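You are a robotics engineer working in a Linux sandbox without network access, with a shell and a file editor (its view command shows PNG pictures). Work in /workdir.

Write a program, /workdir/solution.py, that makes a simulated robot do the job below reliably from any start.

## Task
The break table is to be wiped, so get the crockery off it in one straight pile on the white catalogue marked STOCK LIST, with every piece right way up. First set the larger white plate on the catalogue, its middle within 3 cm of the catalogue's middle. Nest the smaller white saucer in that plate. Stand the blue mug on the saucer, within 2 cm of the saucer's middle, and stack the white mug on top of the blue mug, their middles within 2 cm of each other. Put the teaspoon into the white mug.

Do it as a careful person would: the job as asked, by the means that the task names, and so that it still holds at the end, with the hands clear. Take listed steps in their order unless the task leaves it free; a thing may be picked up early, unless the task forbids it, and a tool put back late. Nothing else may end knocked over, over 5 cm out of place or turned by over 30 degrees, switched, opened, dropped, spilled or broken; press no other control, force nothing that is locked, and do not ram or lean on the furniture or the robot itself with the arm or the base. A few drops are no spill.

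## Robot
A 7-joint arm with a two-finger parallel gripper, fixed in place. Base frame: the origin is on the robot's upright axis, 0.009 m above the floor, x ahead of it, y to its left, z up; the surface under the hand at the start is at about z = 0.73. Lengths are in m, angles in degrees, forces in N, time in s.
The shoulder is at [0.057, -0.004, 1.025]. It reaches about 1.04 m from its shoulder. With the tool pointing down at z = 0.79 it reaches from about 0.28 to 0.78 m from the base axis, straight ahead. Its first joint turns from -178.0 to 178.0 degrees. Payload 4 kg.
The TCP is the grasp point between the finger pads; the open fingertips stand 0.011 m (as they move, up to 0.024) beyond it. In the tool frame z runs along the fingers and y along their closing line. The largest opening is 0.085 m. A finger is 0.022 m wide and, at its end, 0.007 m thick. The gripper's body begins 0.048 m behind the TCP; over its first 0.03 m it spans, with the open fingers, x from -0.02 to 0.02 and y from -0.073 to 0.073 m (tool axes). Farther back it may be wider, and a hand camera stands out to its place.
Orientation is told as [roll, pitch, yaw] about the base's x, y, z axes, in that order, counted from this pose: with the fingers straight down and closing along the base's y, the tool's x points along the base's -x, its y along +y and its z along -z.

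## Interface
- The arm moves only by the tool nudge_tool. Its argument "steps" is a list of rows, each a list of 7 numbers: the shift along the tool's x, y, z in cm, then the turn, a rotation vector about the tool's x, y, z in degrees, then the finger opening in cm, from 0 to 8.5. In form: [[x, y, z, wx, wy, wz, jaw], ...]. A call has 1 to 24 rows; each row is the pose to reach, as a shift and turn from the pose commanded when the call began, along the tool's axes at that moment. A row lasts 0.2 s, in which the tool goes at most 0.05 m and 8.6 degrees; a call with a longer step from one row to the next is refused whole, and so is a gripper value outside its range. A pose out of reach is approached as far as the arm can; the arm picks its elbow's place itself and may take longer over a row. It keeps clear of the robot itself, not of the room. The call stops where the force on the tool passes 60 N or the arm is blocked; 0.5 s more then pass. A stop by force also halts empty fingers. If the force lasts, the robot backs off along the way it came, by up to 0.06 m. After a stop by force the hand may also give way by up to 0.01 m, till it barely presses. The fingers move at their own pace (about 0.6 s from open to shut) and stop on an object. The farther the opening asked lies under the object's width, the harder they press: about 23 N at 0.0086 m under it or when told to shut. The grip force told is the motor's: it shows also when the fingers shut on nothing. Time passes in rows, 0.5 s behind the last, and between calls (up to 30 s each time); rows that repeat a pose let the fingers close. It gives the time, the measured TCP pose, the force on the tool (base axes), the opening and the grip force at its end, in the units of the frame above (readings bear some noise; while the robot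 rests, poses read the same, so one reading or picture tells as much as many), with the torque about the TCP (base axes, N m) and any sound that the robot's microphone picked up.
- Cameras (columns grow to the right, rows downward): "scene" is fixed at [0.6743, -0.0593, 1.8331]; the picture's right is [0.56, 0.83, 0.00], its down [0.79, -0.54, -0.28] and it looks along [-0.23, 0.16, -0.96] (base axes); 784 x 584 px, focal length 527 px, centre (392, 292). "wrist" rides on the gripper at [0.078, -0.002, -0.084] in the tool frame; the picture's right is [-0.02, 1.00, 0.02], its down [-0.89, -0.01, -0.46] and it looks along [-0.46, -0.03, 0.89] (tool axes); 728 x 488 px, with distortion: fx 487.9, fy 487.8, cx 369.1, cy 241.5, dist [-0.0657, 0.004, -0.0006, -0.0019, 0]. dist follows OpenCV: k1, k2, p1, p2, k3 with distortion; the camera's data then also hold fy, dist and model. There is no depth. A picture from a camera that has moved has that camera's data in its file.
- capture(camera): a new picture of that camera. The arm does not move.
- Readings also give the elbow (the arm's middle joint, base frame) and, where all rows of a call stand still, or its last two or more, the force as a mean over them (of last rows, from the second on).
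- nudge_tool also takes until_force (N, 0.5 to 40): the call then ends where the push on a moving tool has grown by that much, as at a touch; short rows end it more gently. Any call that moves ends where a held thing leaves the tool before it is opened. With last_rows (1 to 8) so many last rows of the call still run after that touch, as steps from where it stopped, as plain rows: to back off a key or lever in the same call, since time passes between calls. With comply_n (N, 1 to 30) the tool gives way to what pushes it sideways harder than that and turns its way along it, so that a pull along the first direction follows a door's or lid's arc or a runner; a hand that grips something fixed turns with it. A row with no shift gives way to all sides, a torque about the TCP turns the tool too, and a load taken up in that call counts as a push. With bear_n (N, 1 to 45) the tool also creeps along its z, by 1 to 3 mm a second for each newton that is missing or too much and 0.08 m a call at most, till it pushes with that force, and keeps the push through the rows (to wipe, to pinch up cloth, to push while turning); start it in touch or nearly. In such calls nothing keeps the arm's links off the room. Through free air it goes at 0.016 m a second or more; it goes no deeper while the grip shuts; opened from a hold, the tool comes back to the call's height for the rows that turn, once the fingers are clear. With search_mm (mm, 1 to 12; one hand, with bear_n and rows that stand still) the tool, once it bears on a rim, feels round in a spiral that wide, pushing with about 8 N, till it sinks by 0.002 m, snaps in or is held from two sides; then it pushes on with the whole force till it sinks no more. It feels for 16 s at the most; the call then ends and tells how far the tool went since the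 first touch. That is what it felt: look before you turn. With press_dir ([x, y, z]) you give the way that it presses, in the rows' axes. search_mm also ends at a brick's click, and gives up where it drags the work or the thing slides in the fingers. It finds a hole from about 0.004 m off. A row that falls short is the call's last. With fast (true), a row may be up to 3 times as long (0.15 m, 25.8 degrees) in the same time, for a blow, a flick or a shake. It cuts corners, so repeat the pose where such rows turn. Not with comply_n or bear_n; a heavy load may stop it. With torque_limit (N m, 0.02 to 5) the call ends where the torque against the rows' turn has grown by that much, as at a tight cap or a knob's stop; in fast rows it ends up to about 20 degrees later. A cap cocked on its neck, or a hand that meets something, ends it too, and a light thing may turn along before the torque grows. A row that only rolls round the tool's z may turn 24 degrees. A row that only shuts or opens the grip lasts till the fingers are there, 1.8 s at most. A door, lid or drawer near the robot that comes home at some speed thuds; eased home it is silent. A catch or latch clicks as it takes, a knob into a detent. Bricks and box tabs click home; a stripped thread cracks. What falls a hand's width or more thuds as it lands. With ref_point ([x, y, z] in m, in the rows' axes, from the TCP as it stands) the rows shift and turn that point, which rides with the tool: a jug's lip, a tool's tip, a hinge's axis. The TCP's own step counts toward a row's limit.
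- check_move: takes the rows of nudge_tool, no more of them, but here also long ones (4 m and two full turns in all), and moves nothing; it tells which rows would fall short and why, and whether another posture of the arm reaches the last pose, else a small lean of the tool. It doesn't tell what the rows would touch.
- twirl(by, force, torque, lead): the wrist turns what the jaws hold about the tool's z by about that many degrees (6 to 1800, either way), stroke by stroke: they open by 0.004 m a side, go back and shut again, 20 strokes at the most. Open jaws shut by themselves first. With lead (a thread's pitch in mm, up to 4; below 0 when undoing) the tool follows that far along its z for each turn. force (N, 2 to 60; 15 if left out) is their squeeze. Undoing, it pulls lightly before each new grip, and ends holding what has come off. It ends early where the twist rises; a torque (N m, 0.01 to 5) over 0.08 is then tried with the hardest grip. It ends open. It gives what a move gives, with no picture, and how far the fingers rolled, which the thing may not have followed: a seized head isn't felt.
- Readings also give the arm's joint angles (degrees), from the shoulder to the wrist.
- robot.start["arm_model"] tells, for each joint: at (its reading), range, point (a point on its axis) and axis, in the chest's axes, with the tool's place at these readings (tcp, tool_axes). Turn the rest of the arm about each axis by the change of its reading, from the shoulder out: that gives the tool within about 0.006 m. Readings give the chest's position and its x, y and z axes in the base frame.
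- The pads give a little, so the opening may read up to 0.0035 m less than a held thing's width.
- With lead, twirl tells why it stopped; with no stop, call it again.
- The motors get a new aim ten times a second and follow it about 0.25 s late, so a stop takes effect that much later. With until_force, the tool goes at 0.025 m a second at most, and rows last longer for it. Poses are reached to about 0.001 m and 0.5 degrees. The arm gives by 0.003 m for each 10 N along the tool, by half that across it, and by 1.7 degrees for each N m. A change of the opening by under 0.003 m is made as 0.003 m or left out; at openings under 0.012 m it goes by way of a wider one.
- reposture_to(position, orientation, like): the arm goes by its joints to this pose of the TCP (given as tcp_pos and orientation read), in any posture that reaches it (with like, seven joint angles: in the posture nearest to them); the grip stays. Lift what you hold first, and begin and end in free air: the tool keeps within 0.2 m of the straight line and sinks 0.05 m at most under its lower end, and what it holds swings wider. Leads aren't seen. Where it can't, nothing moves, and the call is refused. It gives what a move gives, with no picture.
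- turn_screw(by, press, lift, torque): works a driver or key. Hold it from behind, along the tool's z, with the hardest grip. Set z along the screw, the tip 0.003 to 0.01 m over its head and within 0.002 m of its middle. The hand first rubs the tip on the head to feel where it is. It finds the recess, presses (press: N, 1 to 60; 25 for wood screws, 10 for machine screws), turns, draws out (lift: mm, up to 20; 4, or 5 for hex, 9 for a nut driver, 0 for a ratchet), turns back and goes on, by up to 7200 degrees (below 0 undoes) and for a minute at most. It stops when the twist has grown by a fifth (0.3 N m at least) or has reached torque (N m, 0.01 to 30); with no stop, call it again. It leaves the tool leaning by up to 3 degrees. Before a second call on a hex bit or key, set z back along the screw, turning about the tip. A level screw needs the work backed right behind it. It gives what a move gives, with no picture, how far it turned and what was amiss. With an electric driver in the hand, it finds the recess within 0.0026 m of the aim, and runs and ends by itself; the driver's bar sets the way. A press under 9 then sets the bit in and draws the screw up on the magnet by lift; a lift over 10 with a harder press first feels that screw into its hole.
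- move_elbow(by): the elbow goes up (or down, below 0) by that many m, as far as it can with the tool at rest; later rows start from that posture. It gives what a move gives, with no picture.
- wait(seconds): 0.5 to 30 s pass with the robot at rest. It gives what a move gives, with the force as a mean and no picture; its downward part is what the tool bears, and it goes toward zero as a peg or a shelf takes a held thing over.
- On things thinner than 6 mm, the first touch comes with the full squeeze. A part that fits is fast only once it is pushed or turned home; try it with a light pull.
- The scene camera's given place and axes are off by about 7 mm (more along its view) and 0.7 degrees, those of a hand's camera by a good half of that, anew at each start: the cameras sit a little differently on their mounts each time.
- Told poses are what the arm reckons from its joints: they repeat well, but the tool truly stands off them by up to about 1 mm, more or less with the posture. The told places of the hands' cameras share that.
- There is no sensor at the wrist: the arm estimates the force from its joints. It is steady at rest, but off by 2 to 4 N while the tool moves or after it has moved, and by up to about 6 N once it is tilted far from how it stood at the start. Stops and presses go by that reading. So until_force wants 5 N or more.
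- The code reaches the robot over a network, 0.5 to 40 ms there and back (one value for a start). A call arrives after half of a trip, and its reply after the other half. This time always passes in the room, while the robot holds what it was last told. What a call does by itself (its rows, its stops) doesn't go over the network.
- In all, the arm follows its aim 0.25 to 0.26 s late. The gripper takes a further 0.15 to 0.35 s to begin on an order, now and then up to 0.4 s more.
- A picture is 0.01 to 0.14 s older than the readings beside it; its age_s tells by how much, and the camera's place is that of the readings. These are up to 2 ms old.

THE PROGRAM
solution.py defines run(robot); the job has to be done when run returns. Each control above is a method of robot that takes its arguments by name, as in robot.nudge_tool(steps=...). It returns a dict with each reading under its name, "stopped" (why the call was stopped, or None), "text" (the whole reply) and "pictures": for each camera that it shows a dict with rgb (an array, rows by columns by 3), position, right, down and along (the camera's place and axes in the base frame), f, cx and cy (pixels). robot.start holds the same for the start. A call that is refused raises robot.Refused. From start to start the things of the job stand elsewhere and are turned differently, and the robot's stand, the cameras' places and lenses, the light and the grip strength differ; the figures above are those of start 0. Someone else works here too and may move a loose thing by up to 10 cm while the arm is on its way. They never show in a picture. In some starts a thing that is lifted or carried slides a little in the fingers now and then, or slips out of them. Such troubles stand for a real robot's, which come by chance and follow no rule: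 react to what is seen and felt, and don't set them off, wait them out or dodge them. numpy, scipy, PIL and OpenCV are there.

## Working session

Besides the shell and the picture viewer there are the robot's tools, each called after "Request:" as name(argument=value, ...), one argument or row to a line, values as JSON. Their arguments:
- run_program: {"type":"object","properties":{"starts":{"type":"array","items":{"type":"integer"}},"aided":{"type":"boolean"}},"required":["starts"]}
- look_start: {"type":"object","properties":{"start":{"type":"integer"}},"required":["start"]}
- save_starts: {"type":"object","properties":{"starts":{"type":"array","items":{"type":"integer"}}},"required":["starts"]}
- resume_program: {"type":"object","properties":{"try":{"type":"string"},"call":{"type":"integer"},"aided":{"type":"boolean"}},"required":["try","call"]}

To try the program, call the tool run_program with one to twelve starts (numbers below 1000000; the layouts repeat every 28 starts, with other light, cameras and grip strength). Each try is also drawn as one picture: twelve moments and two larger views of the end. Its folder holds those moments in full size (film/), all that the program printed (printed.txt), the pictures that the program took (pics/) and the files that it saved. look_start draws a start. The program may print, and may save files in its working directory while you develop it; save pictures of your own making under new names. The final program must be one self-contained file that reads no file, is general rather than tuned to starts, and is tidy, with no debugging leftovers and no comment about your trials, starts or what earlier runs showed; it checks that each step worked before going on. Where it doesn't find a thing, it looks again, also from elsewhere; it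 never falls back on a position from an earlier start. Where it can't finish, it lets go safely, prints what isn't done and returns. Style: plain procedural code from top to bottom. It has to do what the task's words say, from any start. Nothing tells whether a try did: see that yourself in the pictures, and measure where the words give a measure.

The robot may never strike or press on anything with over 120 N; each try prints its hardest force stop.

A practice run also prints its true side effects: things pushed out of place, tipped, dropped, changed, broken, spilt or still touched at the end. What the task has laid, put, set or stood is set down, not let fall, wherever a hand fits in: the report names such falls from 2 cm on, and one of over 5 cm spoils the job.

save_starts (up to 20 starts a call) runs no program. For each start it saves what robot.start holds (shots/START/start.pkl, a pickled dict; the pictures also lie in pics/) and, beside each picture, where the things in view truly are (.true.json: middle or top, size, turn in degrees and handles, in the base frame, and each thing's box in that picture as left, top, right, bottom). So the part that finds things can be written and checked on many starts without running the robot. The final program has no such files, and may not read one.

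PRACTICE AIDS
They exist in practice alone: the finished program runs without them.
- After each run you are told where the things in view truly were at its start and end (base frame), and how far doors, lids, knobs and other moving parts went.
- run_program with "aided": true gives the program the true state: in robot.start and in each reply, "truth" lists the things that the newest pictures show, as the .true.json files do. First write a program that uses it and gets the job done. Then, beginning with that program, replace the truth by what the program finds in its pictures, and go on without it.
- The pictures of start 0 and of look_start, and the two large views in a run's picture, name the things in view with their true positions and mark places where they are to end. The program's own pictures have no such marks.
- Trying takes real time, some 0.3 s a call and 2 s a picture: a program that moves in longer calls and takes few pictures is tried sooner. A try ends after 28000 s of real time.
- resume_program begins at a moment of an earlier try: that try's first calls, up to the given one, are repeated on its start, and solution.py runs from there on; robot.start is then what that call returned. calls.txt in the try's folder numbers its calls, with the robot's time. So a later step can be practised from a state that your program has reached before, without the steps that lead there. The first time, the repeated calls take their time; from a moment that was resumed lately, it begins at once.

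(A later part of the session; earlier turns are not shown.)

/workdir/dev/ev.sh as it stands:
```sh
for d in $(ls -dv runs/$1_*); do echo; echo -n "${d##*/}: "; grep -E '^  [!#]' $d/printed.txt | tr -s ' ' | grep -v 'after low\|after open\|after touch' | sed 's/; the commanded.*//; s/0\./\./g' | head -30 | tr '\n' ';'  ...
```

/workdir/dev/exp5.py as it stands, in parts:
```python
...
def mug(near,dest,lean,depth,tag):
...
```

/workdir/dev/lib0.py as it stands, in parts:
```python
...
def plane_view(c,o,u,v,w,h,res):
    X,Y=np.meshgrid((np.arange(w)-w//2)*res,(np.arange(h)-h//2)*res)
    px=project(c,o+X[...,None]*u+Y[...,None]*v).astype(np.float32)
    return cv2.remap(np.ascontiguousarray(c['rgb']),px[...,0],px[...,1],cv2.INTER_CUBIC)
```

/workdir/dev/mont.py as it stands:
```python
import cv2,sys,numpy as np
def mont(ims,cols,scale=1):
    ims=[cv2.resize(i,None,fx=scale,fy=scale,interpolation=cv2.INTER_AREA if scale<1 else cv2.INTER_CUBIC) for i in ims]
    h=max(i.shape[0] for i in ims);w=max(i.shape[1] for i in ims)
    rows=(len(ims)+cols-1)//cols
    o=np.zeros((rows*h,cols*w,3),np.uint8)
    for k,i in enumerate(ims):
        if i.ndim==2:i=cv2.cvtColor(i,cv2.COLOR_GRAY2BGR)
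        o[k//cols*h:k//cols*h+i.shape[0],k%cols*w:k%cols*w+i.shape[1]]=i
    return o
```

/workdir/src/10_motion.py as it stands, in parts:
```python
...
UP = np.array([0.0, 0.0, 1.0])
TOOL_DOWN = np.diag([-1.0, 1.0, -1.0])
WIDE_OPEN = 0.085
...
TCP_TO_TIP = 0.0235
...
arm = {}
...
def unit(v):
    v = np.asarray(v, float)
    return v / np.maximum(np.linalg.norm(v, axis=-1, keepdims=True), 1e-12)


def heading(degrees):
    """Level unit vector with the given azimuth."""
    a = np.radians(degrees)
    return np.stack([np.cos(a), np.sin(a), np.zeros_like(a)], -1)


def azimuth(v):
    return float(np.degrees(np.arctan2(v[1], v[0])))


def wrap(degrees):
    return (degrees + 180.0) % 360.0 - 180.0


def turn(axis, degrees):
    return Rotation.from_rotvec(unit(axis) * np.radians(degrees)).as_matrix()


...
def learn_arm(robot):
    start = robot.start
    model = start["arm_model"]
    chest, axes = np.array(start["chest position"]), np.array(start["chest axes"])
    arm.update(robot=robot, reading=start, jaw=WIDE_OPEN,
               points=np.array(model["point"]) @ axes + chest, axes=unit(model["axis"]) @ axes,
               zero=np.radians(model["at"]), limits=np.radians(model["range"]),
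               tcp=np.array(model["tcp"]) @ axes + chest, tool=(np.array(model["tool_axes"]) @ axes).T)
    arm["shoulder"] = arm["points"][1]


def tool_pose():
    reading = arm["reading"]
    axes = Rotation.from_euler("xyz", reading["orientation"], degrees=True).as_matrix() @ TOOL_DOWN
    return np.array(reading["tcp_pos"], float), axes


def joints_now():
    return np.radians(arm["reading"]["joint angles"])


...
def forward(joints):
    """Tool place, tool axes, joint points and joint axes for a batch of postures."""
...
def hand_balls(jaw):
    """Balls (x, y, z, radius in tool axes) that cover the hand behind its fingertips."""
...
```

Request:
run_program(
  starts=[6,13,16,18,22,25],
  aided=true,
)

```text
start 6: the program ran to its end; ended at 297 s after 133 calls; force stops 0; side effects: spoon is still touched; picture: runs/009_start6/film.png
truly, at the start (base frame, m): side plate middle [0.688, -0.095, 0.865], turned -83.0 degrees; stock catalogue middle [0.674, 0.334, 0.813], turned -75.0 degrees; saucer middle [0.415, 0.57, 0.863], turned -83.0 degrees; mug middle [0.417, 0.552, 0.806], turned -83.0 degrees; mug middle [0.69, -0.113, 0.806], turned -83.0 degrees; teaspoon middle [0.527, 0.121, 0.765], turned 150.0 degrees
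truly, at the end (base frame, m): side plate middle [0.676, 0.333, 0.831], turned -46.0 degrees; stock catalogue middle [0.674, 0.334, 0.815], turned -75.0 degrees; saucer middle [0.674, 0.333, 0.837], turned -97.0 degrees; mug middle [0.667, 0.316, 0.882], turned -113.0 degrees; mug middle [0.686, 0.319, 0.975], turned -47.0 degrees; teaspoon middle [0.528, 0.122, 1.132], turned 149.0 degrees

start 13: the program ran to its end; ended at 266 s after 137 calls; force stops 0; side effects: none; picture: runs/009_start13/film.png
truly, at the start (base frame, m): side plate middle [0.712, -0.06, 0.849], turned -87.0 degrees; stock catalogue middle [0.725, 0.369, 0.798], turned -79.0 degrees; saucer middle [0.482, 0.621, 0.847], turned -87.0 degrees; mug middle [0.483, 0.602, 0.79], turned -87.0 degrees; mug middle [0.713, -0.078, 0.79], turned -87.0 degrees; teaspoon middle [0.503, 0.138, 0.749], turned -125.0 degrees
truly, at the end (base frame, m): side plate middle [0.728, 0.37, 0.815], turned -67.0 degrees; stock catalogue middle [0.725, 0.369, 0.799], turned -79.0 degrees; saucer middle [0.726, 0.37, 0.822], turned -99.0 degrees; mug middle [0.719, 0.354, 0.866], turned -115.0 degrees; mug middle [0.739, 0.357, 0.959], turned -53.0 degrees; teaspoon middle [0.744, 0.38, 0.979], turned -152.0 degrees

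start 16: the program ran to its end; ended at 194 s after 81 calls; force stops 0; side effects: mug tipped; marker box was pushed out of place; marker was pushed out of place; catalogue was pushed out of place; picture: runs/009_start16/film.png
truly, at the start (base frame, m): side plate middle [0.678, -0.467, 0.869], turned -93.0 degrees; stock catalogue middle [0.737, -0.041, 0.818], turned -85.0 degrees; saucer middle [0.521, 0.236, 0.868], turned -93.0 degrees; mug middle [0.52, 0.218, 0.811], turned -93.0 degrees; mug middle [0.677, -0.486, 0.811], turned -93.0 degrees; teaspoon middle [0.547, -0.416, 0.769], turned -130.0 degrees
truly, at the end (base frame, m): side plate middle [0.882, -0.337, 0.835], turned -50.0 degrees; stock catalogue middle [0.879, -0.339, 0.803], turned -76.0 degrees; saucer middle [0.736, -0.034, 0.772], turned -129.0 degrees; mug middle [0.732, -0.167, 0.793], turned -166.0 degrees; mug middle [0.677, -0.486, 0.811], turned -93.0 degrees; teaspoon middle [0.547, -0.416, 0.769], turned -130.0 degrees; pencil box middle [0.744, 0.233, 0.79], turned 117.0 degrees

start 18: the program ran to its end; ended at 330 s after 145 calls; force stops 0; side effects: spoon is still touched; picture: runs/009_start18/film.png
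truly, at the start (base frame, m): side plate middle [0.637, -0.414, 0.829], turned -89.0 degrees; stock catalogue middle [0.668, -0.005, 0.78], turned -81.0 degrees; saucer middle [0.447, 0.246, 0.827], turned -90.0 degrees; mug middle [0.447, 0.229, 0.773], turned -89.0 degrees; mug middle [0.637, -0.431, 0.773], turned -89.0 degrees; teaspoon middle [0.479, -0.083, 0.734], turned 2.0 degrees
truly, at the end (base frame, m): side plate middle [0.669, -0.005, 0.797], turned -54.0 degrees; stock catalogue middle [0.668, -0.005, 0.781], turned -82.0 degrees; saucer middle [0.669, -0.005, 0.803], turned -137.0 degrees; mug middle [0.66, -0.019, 0.845], turned -122.0 degrees; mug middle [0.679, -0.019, 0.934], turned -55.0 degrees; teaspoon middle [0.479, -0.083, 1.133], turned 2.0 degrees

start 22: the program ran to its end; ended at 298 s after 142 calls; force stops 0; side effects: spoon is still touched; picture: runs/009_start22/film.png
truly, at the start (base frame, m): side plate middle [0.692, -0.019, 0.823], turned -92.0 degrees; stock catalogue middle [0.737, 0.39, 0.774], turned -83.0 degrees; saucer middle [0.524, 0.649, 0.821], turned -91.0 degrees; mug middle [0.524, 0.632, 0.767], turned -92.0 degrees; mug middle [0.691, -0.036, 0.767], turned -92.0 degrees; teaspoon middle [0.512, 0.152, 0.727], turned 114.0 degrees; marker box middle [0.722, 0.371, 0.745], turned -84.0 degrees
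truly, at the end (base frame, m): side plate middle [0.739, 0.392, 0.791], turned -75.0 degrees; stock catalogue middle [0.737, 0.39, 0.775], turned -84.0 degrees; saucer middle [0.738, 0.392, 0.797], turned -101.0 degrees; mug middle [0.731, 0.378, 0.839], turned -117.0 degrees; mug middle [0.748, 0.379, 0.928], turned -57.0 degrees; teaspoon middle [0.512, 0.152, 1.132], turned 113.0 degrees

start 25: the program ran to its end; ended at 270 s after 142 calls; force stops 0; side effects: none; picture: runs/009_start25/film.png
truly, at the start (base frame, m): side plate middle [0.694, -0.139, 0.87], turned -93.0 degrees; stock catalogue middle [0.751, 0.288, 0.819], turned -85.0 degrees; saucer middle [0.534, 0.565, 0.868], turned -93.0 degrees; mug middle [0.533, 0.547, 0.811], turned -93.0 degrees; mug middle [0.693, -0.157, 0.811], turned -93.0 degrees; teaspoon middle [0.529, -0.122, 0.77], turned 160.0 degrees
truly, at the end (base frame, m): side plate middle [0.727, 0.267, 0.836], turned -74.0 degrees; stock catalogue middle [0.751, 0.288, 0.82], turned -85.0 degrees; saucer middle [0.725, 0.268, 0.842], turned -106.0 degrees; mug middle [0.716, 0.253, 0.887], turned -121.0 degrees; mug middle [0.733, 0.249, 0.978], turned -56.0 degrees; teaspoon middle [0.539, -0.118, 0.77], turned 154.0 degrees
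```

```bash
cd /workdir; n=$(ls runs | tail -1 | cut -c1-3); bash dev/ev.sh $n | cut -c1-620
```

```text
009_start6:  # plate 24 .028 tilt 4 .0048 24.4; # low .0102 tilt 1; # placed [ .001 -.001] 0; ! 123.2 after shut saucer world [-.001 . .036] hand [. .003 .001] yaw -83.0 -83.0 tilt 2 2; # saucer 20 .026 tilt 2 .0036 22.3; # low .0092 tilt 4; # placed [-.001 . ] 0; # blue tilt 1 .0084; # placed [. . .] 0; # white tilt 1 .008; # placed [-.001 -.001 -.003] 1; # table touch .02410000000000001; # spoon 1 .0084; # it found no way there; nothing moved;

009_start13:  # plate 24 .028 tilt 3 .0043 28.5; # low .0109 tilt 1; # placed [.002 .001] 0; # saucer 20 .026 tilt 2 .0037 28.1; # low .0098 tilt 4; # placed [-.001 . ] 0; # blue tilt 1 .0084; # placed [.001 .001 . ] 0; # white tilt 1 .0084; # placed [-.001 . -.003] 1; # table touch .023700000000000054; # spoon 0 .0084; # spoon [ .018 .009 -.029] 60;

009_start16:  # plate 24 .028 tilt 3 .0046 23.6; # low .0088 tilt 1; # placed [.002 .001] 0; ! 123.4 after back saucer world [-.001 .082 -.096] hand [.128 .107 .135] yaw -93.0 -111.0 tilt 0 0; ! 123.4 after back mug0 world [ .049 -.055 -.018] hand [.045 .141 .187] yaw -93.0 -148.0 tilt 0 89; # saucer 20 .026 tilt 1 .0042 22.8; ! 14.0 after lift side plate world [ .143 -.296 . ] hand [ .142 -.002 .004] yaw -59.0 -51.0 tilt 0 0; ! 14.0 after lift stock catalogue world [ .142 -.297 -.017] hand [ .14 -.018 .01 ] yaw -85.0 -76.0 tilt 0 0; ! 14.0 after lift saucer world [ .221 -.353 .003] hand [ .005 .001 -. ] yaw -111

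009_start18:  # plate 24 .028 tilt 4 .0047 28.1; # low .0072 tilt 2; # placed [ .001 -.001] 0; # saucer 20 .026 tilt 2 .0031 25.8; # low .0044 tilt 1; # placed [. .001] 0; # blue tilt 1 .0084; # placed [. .001 . ] 0; # white tilt 1 .0084; # placed [-. -.001 -.002] 1; # table touch .02290000000000003; # spoon 0 .0081; # it found no way there; nothing moved;

009_start22:  # plate 24 .028 tilt 4 .0048 4.0; # low .0093 tilt 2; # placed [.001 .002] 0; # saucer 20 .026 tilt 1 .0037 38.1; # low .0073 tilt 4; # placed [. .] 0; # blue tilt 1 .0085; # placed [ .001 .002 -.001] 0; ! 204.0 after back mug1 world [ .058 -.018 . ] hand [ .12 .019 -.122] yaw -91.0 -91.0 tilt 0 0; ! 204.0 after pre mug1 world [ .006 -.002 . ] hand [.005 .002 .003] yaw -91.0 -91.0 tilt 0 1; ! 206.4 after pre mug1 world [ .01 -.003 . ] hand [-.119 -.018 .124] yaw -91.0 -91.0 tilt 1 0; # white tilt 0 .0088; # placed [-.001 . -.003] 1; # table touch .02410000000000001; # spoon 0 .0082; # it found no wa

009_start25:  # plate 24 .028 tilt 3 .0044 2.8; # low .0081 tilt 2; # placed [-.024 -.021] 9; ! 62.3 after back side plate world [ . . -.008] hand [-. -.16 .089] yaw -74.0 -74.0 tilt 9 0; # saucer 20 .026 tilt 2 .0037 19.2; # low .008 tilt 4; # placed [-.002 .001] 0; # blue tilt 1 .0085; # placed [. . .001] 0; ! 162.8 after back mug1 world [-.016 -.054 . ] hand [ .065 .056 -.146] yaw -93.0 -93.0 tilt 0 0; # white tilt 3 .0076; ! 185.3 after over mug1 world [ .005 -.005 -.027] hand [.002 . .003] yaw -54.0 -55.0 tilt 3 7; # placed [-.001 -.003 .006] 15; # table touch .022800000000000042; # spoon 0 .0085; ! 237.6 af
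```

```bash
cd /workdir; grep -A12 '^table' runs/009_start25/printed.txt | cut -c1-150 | tail -7; grep -n -B3 -A1 '^pre 12' runs/009_start16/printed.txt | cut -c1-100; sed -n '46,54p' runs/009_start16/calls.txt | tr '\n' ';'; python3 - <<'E'
import sys,pickle,glob;sys.path.insert(0,'dev')
from mont import *
P=pickle.load(open('runs/009_start13/p.pkl','rb'))
ims=[p['cam']['rgb'][:400,150:580,::-1] for p in P if p['tag'] in('C0','P1','S1','B0','B1','W0','W1','T0','T1')]
cv2.imwrite('dev/a.png',mont(ims,6,.72))
E
```

```text
    spoon [0.53, -0.121, 0.809] 161.0 tilt 0 [0.802, 0.816]
  # spoon 0 0.0085
  ! 237.6 after lift teaspoon world [ 0.009  0.003 -0.039] hand [ 0.007 -0.006  0.156] yaw 161.0 154.0 tilt 0 18
  ! STOP after lift stopped in row 5: the held thing left the tool; the commanded pose is now the measured one
over 241.6 [0.7448, 0.2748, 1.1976] F [0.3, 3.3, 3.5] o 0.0 18.9 False 
    spoon [0.539, -0.118, 0.77] 154.0 tilt 18 [0.758, 0.782]
in 247.2 [0.7356, 0.271, 1.0673] F [0.9, 3.1, 4.1] o 0.0 18.7 False 
27-    saucer [0.521, 0.236, 0.868] -93.0 tilt 0 [0.857, 0.878]
28-  ! 123.4 after back saucer world [-0.001  0.082 -0.096] hand [0.128 0.107 0.135] yaw -93.0 -111.
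29-  ! 123.4 after back mug0 world [ 0.049 -0.055 -0.018] hand [0.045 0.141 0.187] yaw -93.0 -148.0 
30:pre 125.3 [0.4086, 0.2718, 0.8922] F [-4.1, 1.9, 1.7] o 0.0357 0.1 False 
31-    saucer [0.52, 0.318, 0.772] -111.0 tilt 0 [0.762, 0.782]
32-    saucer [0.52, 0.318, 0.772] -111.0 tilt 0 [0.762, 0.782]
33:pre 129.7 [0.403, 0.3385, 0.7967] F [-3.3, 1.6, -0.7] o 0.0357 0.0 False 
34-    saucer [0.52, 0.318, 0.772] -111.0 tilt 0 [0.762, 0.782]
46 115.8 s nudge_tool;47 115.9 s capture;48 123.4 s reposture_to;49 125.3 s nudge_tool;50 125.4 s capture;51 127.7 s reposture_to;52 129.7 s nudge_tool;53 129.7 s capture;54 131.8 s nudge_tool;
```

View /workdir/dev/a.png

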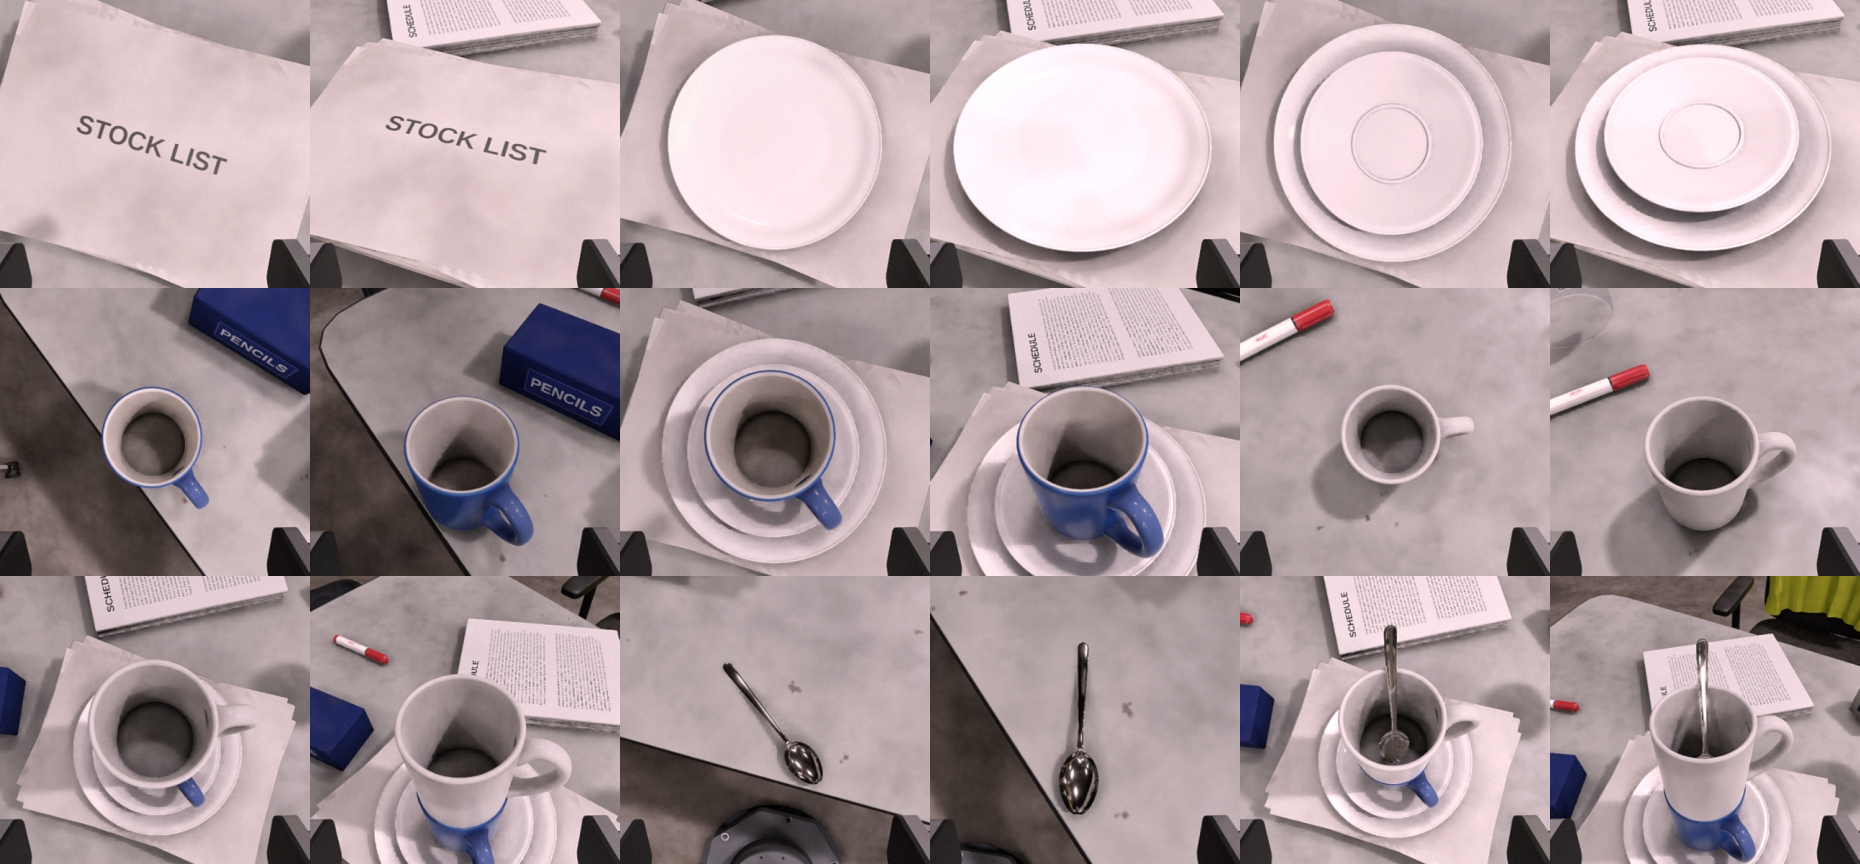

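```bash
cd /workdir
python3 - <<'E'
import sys,pickle;sys.path.insert(0,'dev')
from mont import *
from lib0 import *
o=[];o2=[]
for s in(13,18):
    P=pickle.load(open(f'runs/009_start{s}/p.pkl','rb'))
    p=[p for p in P if p['tag']=='C0'][0];t=[t for t in p['truth'] if 'stock' in t['name']][0];a=np.radians(t['yaw']);u=np.array([np.cos(a),np.sin(a),0]);k=t['size'][0]/.3
    im=plane_view(p['cam'],np.r_[t['centre'][:2],t['foot_top_z'][1]],u,-np.cross(UP,u),720,160,.00025*k)
    g=im.mean(2);m=g<(np.median(g)+g.min())/2+10
    n,l,st,c=cv2.connectedComponentsWithStats(m.astype(np.uint8));print(sorted([((x-360)/4,(x+w-360)/4,(y-80)/4,(y+h-80)/4) for x,y,w,h,ar in st[1:].tolist() if ar>100]))
    o.append(im[:,:,::-1])
    for tag in('B1','W0','W1'):
        for p in [p for p in P if p['tag']==tag][:1+(s==18)][-1:]:o2.append(cv2.resize(p['cam']['rgb'][90:310,250:480,::-1],None,fx=1.5,fy=1.5))
a=mont(o,2);b=mont(o2,6);cv2.imwrite('dev/a.png',np.vstack([a,cv2.resize(b,(1440,b.shape[0]*1440//b.shape[1]))]))
E
```

```text
[(-69.0, -55.5, -6.75, 10.25), (-53.75, -40.0, -6.25, 10.0), (-39.0, -22.75, -6.75, 10.25), (-20.75, -5.75, -6.75, 10.5), (-3.25, 11.25, -6.25, 10.0), (20.5, 32.5, -6.25, 10.0), (35.5, 38.75, -6.25, 10.0), (41.5, 55.0, -6.75, 10.25), (56.25, 70.25, -6.25, 9.75)]
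[(-71.25, -57.75, -7.5, 8.75), (-56.25, -43.0, -7.0, 8.5), (-42.0, -26.5, -7.25, 9.0), (-24.25, -10.0, -7.0, 9.0), (-7.5, 6.5, -6.75, 9.0), (15.25, 26.75, -6.5, 9.0), (29.5, 32.75, -6.5, 9.25), (35.25, 48.5, -6.75, 9.5), (49.75, 63.0, -6.25, 9.25)]
```

View /workdir/dev/a.png

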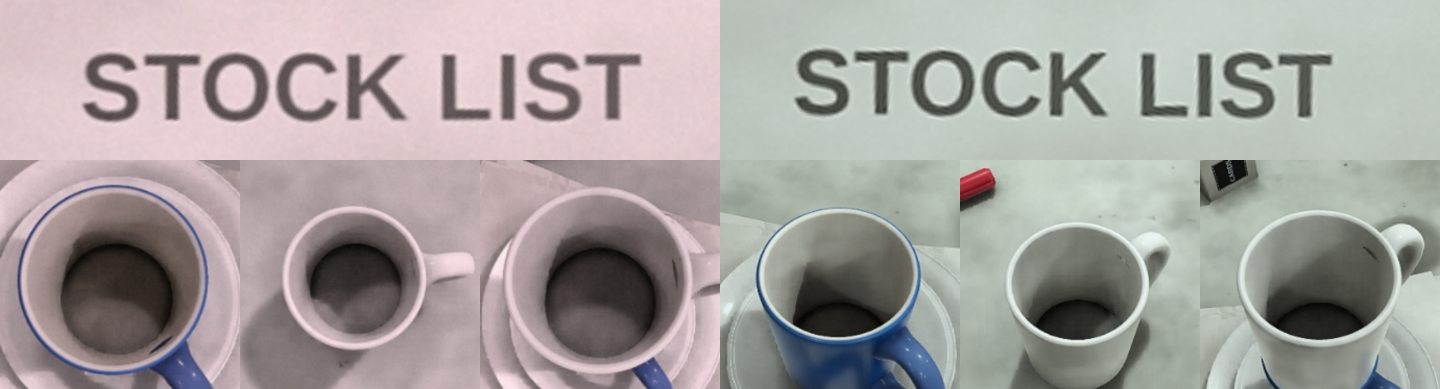

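```bash
cd /workdir; sed -i '/^from scipy.optimize/d' src/10_motion.py; cat > src/20_vision.py <<'E'


# ---------------------------------------------------------------- cameras

CAMERAS = ("wrist", "scene")
# How far the cameras may sit off their told place (m) and axes (rad).
MOUNT_DOUBT = np.repeat([0.004, 0.007, 0.008, 0.012], 3)


def forget_mounts():
    arm["mounts"], arm["mount spread"] = np.zeros(12), np.diag(MOUNT_DOUBT)


def camera_pose(view, mounts=None):
    """Place and axes (right, down, along) of a view's camera, corrected for how it sits on its mount."""
    error = (arm["mounts"] if mounts is None else mounts).reshape(2, 6)[CAMERAS.index(view["camera"])]
    return view["position"] + view["axes"] @ error[:3], view["axes"] @ cv2.Rodrigues(error[3:])[0]


def project(view, points, mounts=None):
    place, axes = camera_pose(view, mounts)
    local = (points - place) @ axes
    depth = np.maximum(local[..., 2], 0.005)
    x, y = local[..., 0] / depth, local[..., 1] / depth
    k1, k2, p1, p2, k3 = view.get("dist", np.zeros(5))
    r2 = np.minimum(x * x + y * y, 1.6)
    gain = 1 + r2 * (k1 + r2 * (k2 + r2 * k3)) + 2 * p1 * np.clip(y, -1, 1) + 2 * p2 * np.clip(x, -1, 1)
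    return np.stack([view["cx"] + view["f"] * (x * gain + p2 * r2),
                     view["cy"] + view.get("fy", view["f"]) * (y * gain + p1 * r2)], -1)


def pixels_per_metre(view, point):
    return view["f"] / max((point - view["position"]) @ view["along"], 0.03)


def sample(image, pixels):
    """Values of an image at pixel places; zero outside it."""
    flat = pixels.reshape(-1, pixels.shape[-2], 2).astype(np.float32)
    return cv2.remap(image, flat, None, cv2.INTER_LINEAR).reshape(pixels.shape[:-1] + image.shape[2:])


def robot_free_mask(view):
    """1 where the picture is not covered by the robot itself."""
    free = np.ones(view["rgb"].shape[:2], np.float32)
    cv2.rectangle(free, (0, 0), (free.shape[1] - 1, free.shape[0] - 1), 0, 6)
    place, axes = tool_pose()
    side = arm["reading"]["opening"] / 2
    tip = TCP_TO_TIP - 0.012 * (2 * side / WIDE_OPEN) ** 2
    finger = [(0.013, side - 0.001, tip + 0.003), (0.013, side + 0.012, tip + 0.003),
              (0.013, side - 0.001, -0.04), (0.013, side + 0.024, -0.04)]
    links = [(0.021, side, tip - 0.036), (0.021, side + 0.034, tip - 0.042), (0.021, 0, -0.06), (0.021, 0.08, -0.06)]
    for part in (finger, links):
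        for sign in (-1, 1):
            corners = np.array([(edge * x, sign * y, z) for x, y, z in part for edge in (-1, 1)])
            cv2.fillConvexPoly(free, cv2.convexHull(project(view, place + corners @ axes.T).astype(np.int32)), 0)
    if view["camera"] == "scene":
        joints = forward(joints_now()[None])[2][0]
        balls = [(place + axes @ ball[:3], ball[3]) for ball in hand_balls(2 * side)]
        balls += [(a + (b - a) * share, 0.056) for a, b in zip(joints, joints[1:6]) for share in np.linspace(0, 1, 8)]
        for centre, radius in balls:
            column, row = project(view, centre)
            cv2.circle(free, (int(column), int(row)), int(radius * pixels_per_metre(view, centre)), 0, -1)
    return free


def take_view(camera):
    """A new picture, with what the searches need of it."""
    view = dict(arm["robot"].capture(camera=camera)["pictures"][camera], camera=camera, slopes={})
    view["axes"] = Rotation.from_matrix(np.column_stack([view["right"], view["down"], view["along"]])).as_matrix()
    colour = cv2.GaussianBlur(view["rgb"].astype(np.float32), (0, 0), 0.9) + 25
    view["light"] = np.log(colour[..., :2].mean(2))
    tint = np.log(colour[..., [0, 2]] / colour[..., [1, 0]])
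    tint -= np.median(tint[view["light"] >= np.percentile(view["light"], 60)], axis=0)
    view["red"], view["blue"] = tint[..., 0].copy(), tint[..., 1].copy()
    view["free"] = robot_free_mask(view)
    view["grain"] = max(0.004, float(np.percentile(np.linalg.norm(gradient(view["light"]), axis=2), 35)))
    return view


# ---------------------------------------------------------------- image measures

def gradient(image):
    return np.dstack([cv2.Sobel(image, cv2.CV_32F, 1, 0), cv2.Sobel(image, cv2.CV_32F, 0, 1)]) / 8


def edge_field(image, faint):
    """Gradient vectors, of length near 1 on any edge well above the faint level."""
    slope = gradient(image)
    return slope / np.sqrt((slope ** 2).sum(2, keepdims=True) + np.float32(faint ** 2))


def edge_agreement(view, points, outward, blur):
    """Per outline point: how clearly the picture brightens outwards there (-1 to 1), and whether it shows."""
    if blur not in view["slopes"]:
        smooth = cv2.GaussianBlur(view["light"], (0, 0), blur)
        view["slopes"][blur] = edge_field(smooth, 3 * view["grain"] / (0.5 + blur))
    pixels = project(view, points)
    along = np.gradient(pixels, axis=-2)
    normal = unit(along[..., ::-1] * [1, -1])
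    normal *= np.sign((normal * (project(view, points + 0.001 * outward) - pixels)).sum(-1, keepdims=True))
    slope = sample(view["slopes"][blur], pixels)
    return (slope * normal).sum(-1) ** 3 / ((slope ** 2).sum(-1) + 1e-6), sample(view["free"], pixels)


def plane_view(view, image, origin, axes, half, step):
    """An image resampled on a square in the x-y plane of the axes, and where that is seen."""
    ticks = np.arange(-half, half + 1) * step
    pixels = project(view, origin + ticks[None, :, None] * axes[:, 0] + ticks[:, None, None] * axes[:, 1])
    return sample(image, pixels), sample(view["free"], pixels) > 0.99


def shrunk(view, image, point, step):
    """An image smoothed for being resampled in steps of that size near a point."""
    blur = 0.45 * step * pixels_per_metre(view, point)
    return cv2.GaussianBlur(image, (0, 0), blur) if blur > 0.8 else image


def polish(score, start, spread, rounds=12, count=160):
    """Parameters near the start that maximise a score, by narrowing random trials."""
    random = np.random.default_rng(0)
    best, root = np.array(start, float), np.diag(spread)
    for _ in range(rounds):
        trials = np.vstack([best, best + random.standard_normal((count, len(best))) @ root.T])
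        leaders = trials[np.argsort(-score(trials))[:count // 8]]
        scatter = (leaders - best).T @ (leaders - best) / len(leaders)
        root = np.linalg.cholesky(0.75 * scatter + 0.15 * root @ root.T)
        best = leaders[:3].mean(0)
    return best


# ---------------------------------------------------------------- rims of the crockery

# Usual proportions; the true size of each piece is measured. "edges" tells at which distances from the
# rim's line the picture brightens (+) or darkens (-) outwards, "seat" how far under the rim the next piece stands.
CROCKERY = {
    "plate": dict(radius=0.0993, height=0.020, seat=0.014, edges=[(0.0, -1.0)]),
    "saucer": dict(radius=0.0745, height=0.020, seat=0.014, edges=[(0.0, -1.0)]),
    "blue mug": dict(radius=0.0365, height=0.095, seat=0.003, edges=[(-0.0014, 0.4), (0.0014, -0.6)]),
    "white mug": dict(radius=0.0372, height=0.095, seat=0.003, edges=[(-0.002, 0.7), (0.002, -0.3)]),
}


def is_mug(name):
    return name.endswith("mug")


def size_of(piece):
    return piece["radius"] / CROCKERY[piece["name"]]["radius"]


def height_of(piece):
    return CROCKERY[piece["name"]]["height"] * size_of(piece)


def foot_of(piece):
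    return piece["centre"] - piece["axes"][:, 2] * height_of(piece)


def tilt_of(thing):
    return float(np.degrees(np.arccos(np.clip(thing["axes"][2, 2], -1, 1))))


def new_piece(name, centre, axes, radius):
    """A piece of crockery: the middle of its rim, and axes with z out of its mouth and x towards any handle."""
    return dict(name=name, centre=centre, axes=axes, radius=radius, oval=np.zeros(2))


def rim_points(piece, degrees):
    radius = piece["radius"] * (1 + heading(2 * degrees)[:, :2] @ piece["oval"])
    return piece["centre"] + (heading(degrees) * radius[:, None]) @ piece["axes"].T


def rim_template(name, radius, cells):
    """What the edge field looks like round a rim that is that many cells in radius."""
    ticks = np.arange(-int(cells * 1.06) - 3, int(cells * 1.06) + 4)
    offset = np.dstack(np.meshgrid(ticks, ticks))
    distance = np.linalg.norm(offset, axis=2)
    template = np.zeros(offset.shape)
    for shift, weight in CROCKERY[name]["edges"]:
        band = np.maximum(0, 1 - np.abs(distance - cells * (1 + shift / radius)))
        template += weight * unit(offset) * (band / band.sum())[..., None]
    return template.astype(np.float32)


def rim_candidates(view, name, radius, around, span, heights, attitudes):
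    """Likely rims (score, piece) within a span of a place, between two heights, for the given axes."""
    step = radius / (30 if is_mug(name) else 22)
    half = int((span + 1.2 * radius) / step)
    light = shrunk(view, view["light"], around, step)
    eye = camera_pose(view)[0]
    nearer = (eye[2] - around[2]) / np.maximum(eye[2] - np.array(heights), 0.05)
    sizes = np.arange(radius / step * nearer[0], min(radius / step * nearer[1], 0.85 * half) + 0.5, 0.8)
    templates = [rim_template(name, radius, cells) for cells in sizes]
    found = []
    for axes in attitudes:
        if unit(eye - around) @ axes[:, 2] < 0.35:
            continue
        flat, seen = plane_view(view, light, around, axes, half, step)
        field = edge_field(flat, 3.5 * view["grain"]) * cv2.erode(seen.astype(np.float32), None)[..., None]
        for cells, template in zip(sizes, templates):
            match = cv2.matchTemplate(field, template, cv2.TM_CCORR)
            for _ in range(2):
                _, score, _, spot = cv2.minMaxLoc(match)
                cv2.circle(match, spot, int(cells / 2), 0, -1)
                middle = around + axes[:, :2] @ (np.array(spot) + len(template) // 2 - half) * step
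                centre = eye + (middle - eye) * radius / (cells * step)
                if heights[0] - 0.015 < centre[2] < heights[1] + 0.015:
                    found.append((score, new_piece(name, centre, axes, radius)))
    distinct = []
    for score, piece in sorted(found, key=lambda entry: -entry[0]):
        if score > 0.13 and all(np.linalg.norm(piece["centre"] - other["centre"]) > radius / 2 for other in distinct):
            distinct.append(piece)
    return distinct


def rim_edges(view, piece, mounts, nudge, reach):
    """Where the picture shows the rim near its expected line: angles, pixels, normals; and how many points show."""
    degrees = np.arange(0.0, 360.0, 3.0)
    points = rim_points(piece, degrees) + nudge
    pixels = project(view, points, mounts)
    along = unit(np.roll(pixels, -1, 0) - np.roll(pixels, 1, 0))
    normal = along[:, ::-1] * [1, -1]
    normal *= np.sign((normal * (pixels - project(view, piece["centre"], mounts))).sum(1, keepdims=True))
    zoom = view["f"] / np.maximum((points - view["position"]) @ view["along"], 0.03)
    offsets = np.arange(-reach, reach + 0.1, 0.25)
    response = np.zeros((len(degrees), len(offsets)))
    for shift, weight in CROCKERY[piece["name"]]["edges"]:
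        line = pixels[:, None] + (offsets + shift * zoom[:, None])[..., None] * normal[:, None]
        width = np.maximum(0.8, 0.0004 * zoom)[:, None, None] * normal[:, None]
        rise = np.mean([sample(view["light"], line + aside * along[:, None] + width)
                        - sample(view["light"], line + aside * along[:, None] - width)
                        for aside in (-3, -1.5, 0, 1.5, 3)], 0)
        response += weight * np.arcsinh(rise / (3 * view["grain"]))
    response *= sample(view["free"], pixels[:, None] + offsets[:, None] * normal[:, None]) > 0.99
    best = np.argmax(response * (1 - 0.4 * (offsets / reach) ** 2), 1)
    shown = sample(view["free"], pixels) > 0.99
    good = shown & (response[np.arange(len(best)), best] > 0.5)
    return (degrees[good], (pixels + offsets[best, None] * normal)[good], normal[good]), int(shown.sum())


def fit_rim(views, start, shift=0.05, tilt=2.0, size=0.004, pivot=None, reach=10.0):
    """Fit a rim, and with it the cameras' mounts, to the edges in some views.

    shift (m), tilt (degrees, about the pivot) and size (a share) tell how far off the start may be.
    The result's "support" is, per view, the share of the rim's visible line that lies on an edge.
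    """
    pivot = start["centre"] if pivot is None else pivot

    def unpack(x):
        spin = cv2.Rodrigues(x[3:6] * np.radians(tilt))[0]
        piece = dict(start, centre=pivot + spin @ (start["centre"] - pivot) + x[:3] * shift, axes=spin @ start["axes"],
                     radius=start["radius"] * (1 + x[6] * size), oval=start["oval"] + x[7:9] * 0.003)
        return piece, arm["mounts"] + arm["mount spread"] @ x[9:21], x[21:].reshape(-1, 3) * 0.0005

    def misses(x):
        piece, mounts, nudges = unpack(x)
        return [((project(view, rim_points(piece, degrees) + nudge, mounts) - pixels) * normal).sum(1)
                for view, nudge, ((degrees, pixels, normal), _) in zip(views, nudges, edges)]

    x = np.zeros(21 + 3 * len(views))
    slack = [0.7 + 0.0003 * pixels_per_metre(view, start["centre"]) for view in views]
    for width in np.geomspace(reach, 2.5, 7):
        piece, mounts, nudges = unpack(x)
        edges = [rim_edges(view, piece, mounts, nudge, width * px) for view, nudge, px in zip(views, nudges, slack)]
        noise = np.concatenate([np.full(len(edge[0][0]), px) for edge, px in zip(edges, slack)])
        miss = np.concatenate(misses(x)) / noise
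        jacobian = np.column_stack([(np.concatenate(misses(x + 1e-3 * e)) / noise - miss) / 1e-3
                                    for e in np.eye(len(x))])
        change = np.zeros(len(x))
        for scale in (0.6, 0.4, 0.25, 0.25):
            weighted = jacobian.T / (1 + ((miss + jacobian @ change) / (scale * width)) ** 2) ** 2
            knowledge = weighted @ jacobian + np.eye(len(x))
            change = -np.linalg.solve(knowledge, weighted @ miss + x)
        x += change
    piece, piece["mounts"], nudges = unpack(x)
    piece["mount spread"] = arm["mount spread"] @ np.linalg.cholesky(np.linalg.inv(knowledge)[9:21, 9:21])
    edges = [rim_edges(view, piece, piece["mounts"], nudge, 3.5 * px) for view, nudge, px in zip(views, nudges, slack)]
    piece["support"] = np.array([(np.abs(miss) < px).sum() / max(shown, 40)
                                 for miss, px, (_, shown) in zip(misses(x), slack, edges)])
    piece["surprise"] = float(np.linalg.norm(x[9:]))
    return piece


def colour_fits(view, piece):
    """Whether the picture has the piece's colour along its rim."""
    degrees = np.arange(0.0, 360.0, 6.0)
    shares = (1.05, 1.08, 1.11) if is_mug(piece["name"]) else (0.9,)
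    pixels = np.array([project(view, rim_points(dict(piece, radius=piece["radius"] * s), degrees)) for s in shares])
    shown = sample(view["free"], pixels).min(0) > 0.99
    if shown.sum() < 12:
        return False
    blue = np.percentile(sample(view["blue"], pixels).max(0)[shown], 35) > 0.08
    red = np.median(sample(view["red"], pixels)[:, shown]) > 0.25
    return not red and blue == (piece["name"] == "blue mug")


def find_rims(view, name, radius, around, span, heights, attitudes=(np.eye(3),), tilt=3.0):
    """The rims of that kind that one view shows, the clearest first."""
    fits = [fit_rim([view], piece, tilt=tilt, reach=6.0)
            for piece in rim_candidates(view, name, radius, around, span, heights, attitudes)[:5]]
    fits = [piece for piece in fits if piece["support"][0] > 0.55 and colour_fits(view, piece)
            and heights[0] - 0.015 < piece["centre"][2] < heights[1] + 0.015]
    return sorted(fits, key=lambda piece: -piece["support"][0])


def find_handle(views, mug):
    """The mug's axes, turned so that x points to its handle."""
    degrees = np.arange(0.0, 360.0, 2.0)
    out = heading(degrees) @ mug["axes"].T
    across = np.cross(mug["axes"][:, 2], out)[:, None]
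    reach = np.linspace(0.044, 0.072, 15) * size_of(mug)
    depth = np.interp(reach, [0.04, 0.055, 0.066, 0.074], [0.019, 0.018, 0.024, 0.038])
    spine = mug["centre"] + out[:, None] * reach[:, None] - depth[:, None] * mug["axes"][:, 2]
    score = np.zeros(len(degrees))
    for view in views:
        if mug["name"] == "blue mug":
            score += np.clip(sample(view["blue"], project(view, spine)), 0, 0.4).mean(1)
        sides = []
        for sign in (-1, 1):
            rises = [edge_agreement(view, spine + sign * half * across, sign * across, 1.2)
                     for half in (0.005, 0.006, 0.007)]
            sides.append(np.max([(np.abs(rise) * shown).mean(1) for rise, shown in rises], 0))
        score += np.minimum(*sides) + 0.3 * np.maximum(*sides)
    return mug["axes"] @ turn(UP, degrees[np.argmax(score)])


def fit_held(views, expected, pivot):
    """Fit the rim of a piece in the hand, which may have slid or swung about the place where it is gripped."""
    degrees = np.arange(0.0, 360.0, 6.0)
    spokes = heading(degrees) @ expected["axes"].T

    def moved(trials, points):
        spins = Rotation.from_rotvec(trials[:, 3:]).as_matrix()
        return pivot + trials[:, None, :3] + (points - pivot) @ spins.transpose(0, 2, 1)

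    def score(trials):
        total = -0.004 * ((trials / spread) ** 2).sum(1)
        outward = unit(moved(trials, pivot + spokes) - moved(trials, pivot[None]))
        for view in views:
            for shift, weight in CROCKERY[expected["name"]]["edges"]:
                points = moved(trials, rim_points(expected, degrees) + shift * spokes)
                rise, shown = edge_agreement(view, points, outward, 4.0 if view["camera"] == "wrist" else 1.0)
                total += weight * (rise * shown).sum(1) / np.maximum(shown.sum(1), 25)
        return total

    spread = np.repeat([0.004, 0.09], 3)
    best = polish(score, np.zeros(6), spread, 6, 240)
    swung = dict(expected, centre=moved(best[None], expected["centre"][None])[0, 0],
                 axes=Rotation.from_rotvec(best[3:]).as_matrix() @ expected["axes"])
    fits = [fit_rim(views, start, shift=0.005, tilt=8.0, size=0.002, pivot=pivot) for start in (expected, swung)]
    return max(fits, key=lambda piece: piece["support"].sum())
E
cat > dev/off.py <<'E'
import sys,pickle,glob,time,json;sys.path.insert(0,'dev')
from mont import mont
for f in sorted(glob.glob('src/*.py')):exec(compile(open(f).read(),f,'exec'))
np.set_printoptions(precision=2,suppress=True,linewidth=200)
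class Fake:
    def capture(s,camera):return {'pictures':{camera:s.pic}}
def begin(s):
    r=Fake();r.start=pickle.load(open(f'shots/{s}/start.pkl','rb')) if isinstance(s,int) else s;learn_arm(r);forget_mounts();return r
def V(p):
    r=arm['robot'];r.pic=p['cam'];P,A=p['pose']
    arm['reading']={'tcp_pos':P,'orientation':Rotation.from_matrix(A@TOOL_DOWN).as_euler('xyz',degrees=True),'opening':p['opening'],'joint angles':np.degrees(p['q'])}
    v=take_view('wrist' if 'dist' in p['cam'] else 'scene');v['truth']=p.get('truth');return v
def true_rim(T,name,near=None):
    L=[t for t in T if name.split()[-1] in t['name']]
    if near is not None:L.sort(key=lambda t:np.linalg.norm(np.array(t['centre'])+UP*t['size'][2]/2-near))
    t=L[0];c=np.array(t['centre'])+UP*t['size'][2]/2
    if 'mug' in name:c=c-heading(t['yaw'])*t['size'][0]*.1545
    return c,t
def draw(v,p,col=(0,0,255)):
    im=v['rgb'][:,:,::-1].copy()
    for x,y in project(v,rim_points(p,np.arange(0,360.,6))):cv2.circle(im,(int(round(x)),int(round(y))),1,col,-1)
    return im
E
cat > dev/t1.py <<'E'
exec(open('dev/off.py').read())
for s in(6,13,18,22,25):
    begin(s);P=pickle.load(open(f'runs/009_start{s}/p.pkl','rb'));print('--',s)
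    for tag,name in(('P0','plate'),('S0','saucer'),('P1','plate'),('S1','saucer'),('B0','blue mug'),('B1','blue mug'),('W0','white mug'),('W1','white mug')):
        vs=[V(p) for p in P if p['tag']==tag];p0=[p for p in P if p['tag']==tag][0]
        near=p0['pose'][0]+p0['pose'][1]@np.array([0,0,.1]);c,t=true_rim(vs[0]['truth'],name,near);t0=time.time()
        f=find_rims(vs[0],name,CROCKERY[name]['radius'],c+[.02,.03,0],.13,(c[2]-.03,c[2]+.03));t1=time.time()
        if not f:print(tag,'none');continue
        g=fit_rim(vs,dict(f[0],axes=np.eye(3),oval=np.zeros(2)),size=.05,tilt=1. if tag[1]=='0' else 4,reach=14);t2=time.time()
        if g['support'].min()>.6:arm['mounts'],arm['mount spread']=g['mounts'],g['mount spread']
        print(tag,len(f),f[0]['support'],'err',((g['centre']-c)*1e3).round(1),'r %.4f'%(g['radius']/t['size'][0]*{'p':.2,'s':.15}.get(name[0],.116)),'tilt %.1f/%d'%(tilt_of(g),t['tilt']),g['support'],'su %.1f'%g['surprise'],'h %d'%wrap(azimuth(find_handle(vs,g)[:,0])-t['yaw']) if is_mug(name) else '','%.1f %.1f'%(t1-t0,t2-t1) if s==6 else '')
E
python3 dev/t1.py
```

```text
-- 6
P0 1 [1.] err [ 1.1  0.1 -2.1] r 0.1004 tilt 0.3/0 [1. 1. 1.] su 1.3  0.2 0.2
S0 1 [1.] err [0.2 0.2 0.1] r 0.0753 tilt 0.5/0 [1. 1. 1.] su 1.4  0.2 0.2
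P1 1 [1.] err [0.2 0.4 2. ] r 0.1000 tilt 0.6/0 [1. 1.] su 1.4  0.2 0.1
S1 1 [1.] err [-0.8 -0.6  3.5] r 0.0740 tilt 0.8/0 [1.   0.98] su 1.3  0.2 0.1
B0 4 [1.] err [ 0.4 -0.7  1.1] r 0.0371 tilt 0.2/0 [1. 1.] su 2.5 h 3 0.4 0.2
B1 1 [1.] err [0.1 0.1 0.5] r 0.0372 tilt 0.5/0 [1. 1.] su 1.5 h 3 0.4 0.2
W0 2 [1.] err [0.9 0.4 0.4] r 0.0379 tilt 0.4/0 [1. 1.] su 1.0 h 2 0.4 0.2
W1 2 [0.94] err [ 0.7  0.1 -1.7] r 0.0382 tilt 2.0/1 [0.94 0.93] su 0.3 h 1 0.4 0.2
-- 13
P0 1 [1.] err [-0.7  0.3  1.9] r 0.1003 tilt 0.3/0 [1. 1. 1.] su 1.1  
S0 2 [1.] err [-0.7 -1.4  0.8] r 0.0755 tilt 0.6/0 [1. 1. 1.] su 1.0  
P1 1 [1.] err [-1.  -0.8  0.5] r 0.1011 tilt 0.4/0 [1.   0.99] su 0.2  
S1 1 [1.] err [-0.2 -0.2 -0.7] r 0.0754 tilt 0.4/0 [1. 1.] su 0.6  
B0 3 [1.] err [-0.6 -0.1  1. ] r 0.0375 tilt 0.2/0 [1. 1.] su 0.3 h 1 
B1 1 [1.] err [-0.5  0.5  0.4] r 0.0375 tilt 0.5/0 [1. 1.] su 0.6 h 3 
W0 3 [1.] err [ 0.1 -0.   0.6] r 0.0381 tilt 0.4/0 [1. 1.] su 0.5 h 3 
W1 2 [0.96] err [ 0.  -0.3  0.3] r 0.0380 tilt 1.7/1 [0.97 0.99] su 0.6 h 1 
-- 18
P0 1 [1.] err [ 2.6 -1.9 -3.7] r 0.0994 tilt 0.2/0 [1. 1. 1.] su 1.7  
S0 1 [1.] err [-0.7  0.1 -0.1] r 0.0746 tilt 0.6/0 [1. 1. 1.] su 1.5  
P1 1 [0.82] err [ 0.   0.  -0.9] r 0.0993 tilt 0.6/0 [1.   0.94] su 0.6  
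S1 1 [1.] err [-0.4  0.  -0.9] r 0.0745 tilt 0.7/0 [1. 1.] su 0.3  
B0 2 [1.] err [-0.6 -0.4 -0.9] r 0.0371 tilt 0.5/0 [1. 1.] su 0.4 h 1 
B1 1 [1.] err [-0.4 -0.1 -0.5] r 0.0370 tilt 0.7/0 [1. 1.] su 0.7 h 1 
W0 2 [1.] err [ 0.5 -0.6 -1.6] r 0.0380 tilt 0.5/0 [1. 1.] su 0.4 h 1 
W1 3 [0.98] err [ 0.  -0.4 -1. ] r 0.0379 tilt 1.0/1 [0.98 1.  ] su 0.6 h 2 
-- 22
P0 1 [1.] err [-1.8  0.4  1.6] r 0.1004 tilt 0.2/0 [1.   1.   0.95] su 1.0  
S0 1 [1.] err [-1.1 -0.3  2. ] r 0.0751 tilt 0.6/0 [1. 1. 1.] su 1.8  
P1 1 [1.] err [ 0.8 -0.2 -3.9] r 0.1016 tilt 0.4/0 [1.   0.99] su 1.4  
S1 1 [1.] err [ 0.2  0.2 -0.8] r 0.0759 tilt 0.5/0 [1. 1.] su 0.6  
B0 3 [1.] err [-0.5 -0.2 -1.4] r 0.0378 tilt 0.7/0 [1. 1.] su 0.9 h 1 
B1 1 [1.] err [-0.6 -0.2  0.4] r 0.0377 tilt 0.6/0 [1. 1.] su 0.6 h 3 
W0 2 [1.] err [ 1.1 -0.1 -1.6] r 0.0386 tilt 0.1/0 [1. 1.] su 0.7 h 0 
W1 3 [0.99] err [-0.5 -0.7  1.2] r 0.0383 tilt 1.5/1 [0.99 0.99] su 0.4 h 3 
-- 25
P0 1 [1.] err [-1.3 -0.7  1.3] r 0.0994 tilt 0.3/0 [1. 1. 1.] su 1.8  
S0 1 [1.] err [ 0.1 -0.7 -0.1] r 0.0754 tilt 0.6/0 [1. 1. 1.] su 1.5  
P1 1 [0.82] err [ 1.8 -1.1 -1.8] r 0.1005 tilt 1.2/0 [0.97 0.84] su 2.4  
S1 1 [1.] err [ 0.7 -0.7 -0.7] r 0.0754 tilt 0.8/0 [1. 1.] su 0.4  
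B0 1 [1.] err [1.1 0.1 0.2] r 0.0376 tilt 0.2/0 [1. 1.] su 0.6 h 0 
B1 1 [1.] err [ 1.6 -0.9  0. ] r 0.0376 tilt 0.4/0 [1. 1.] su 0.3 h 0 
W0 3 [1.] err [ 0.8 -1.7 -0.1] r 0.0382 tilt 0.8/0 [1. 1.] su 0.7 h 1 
W1 1 [0.95] err [-7.6 -9.3 -1.7] r 0.0382 tilt 14.5/15 [0.97 1.  ] su 1.3 h 0 
```

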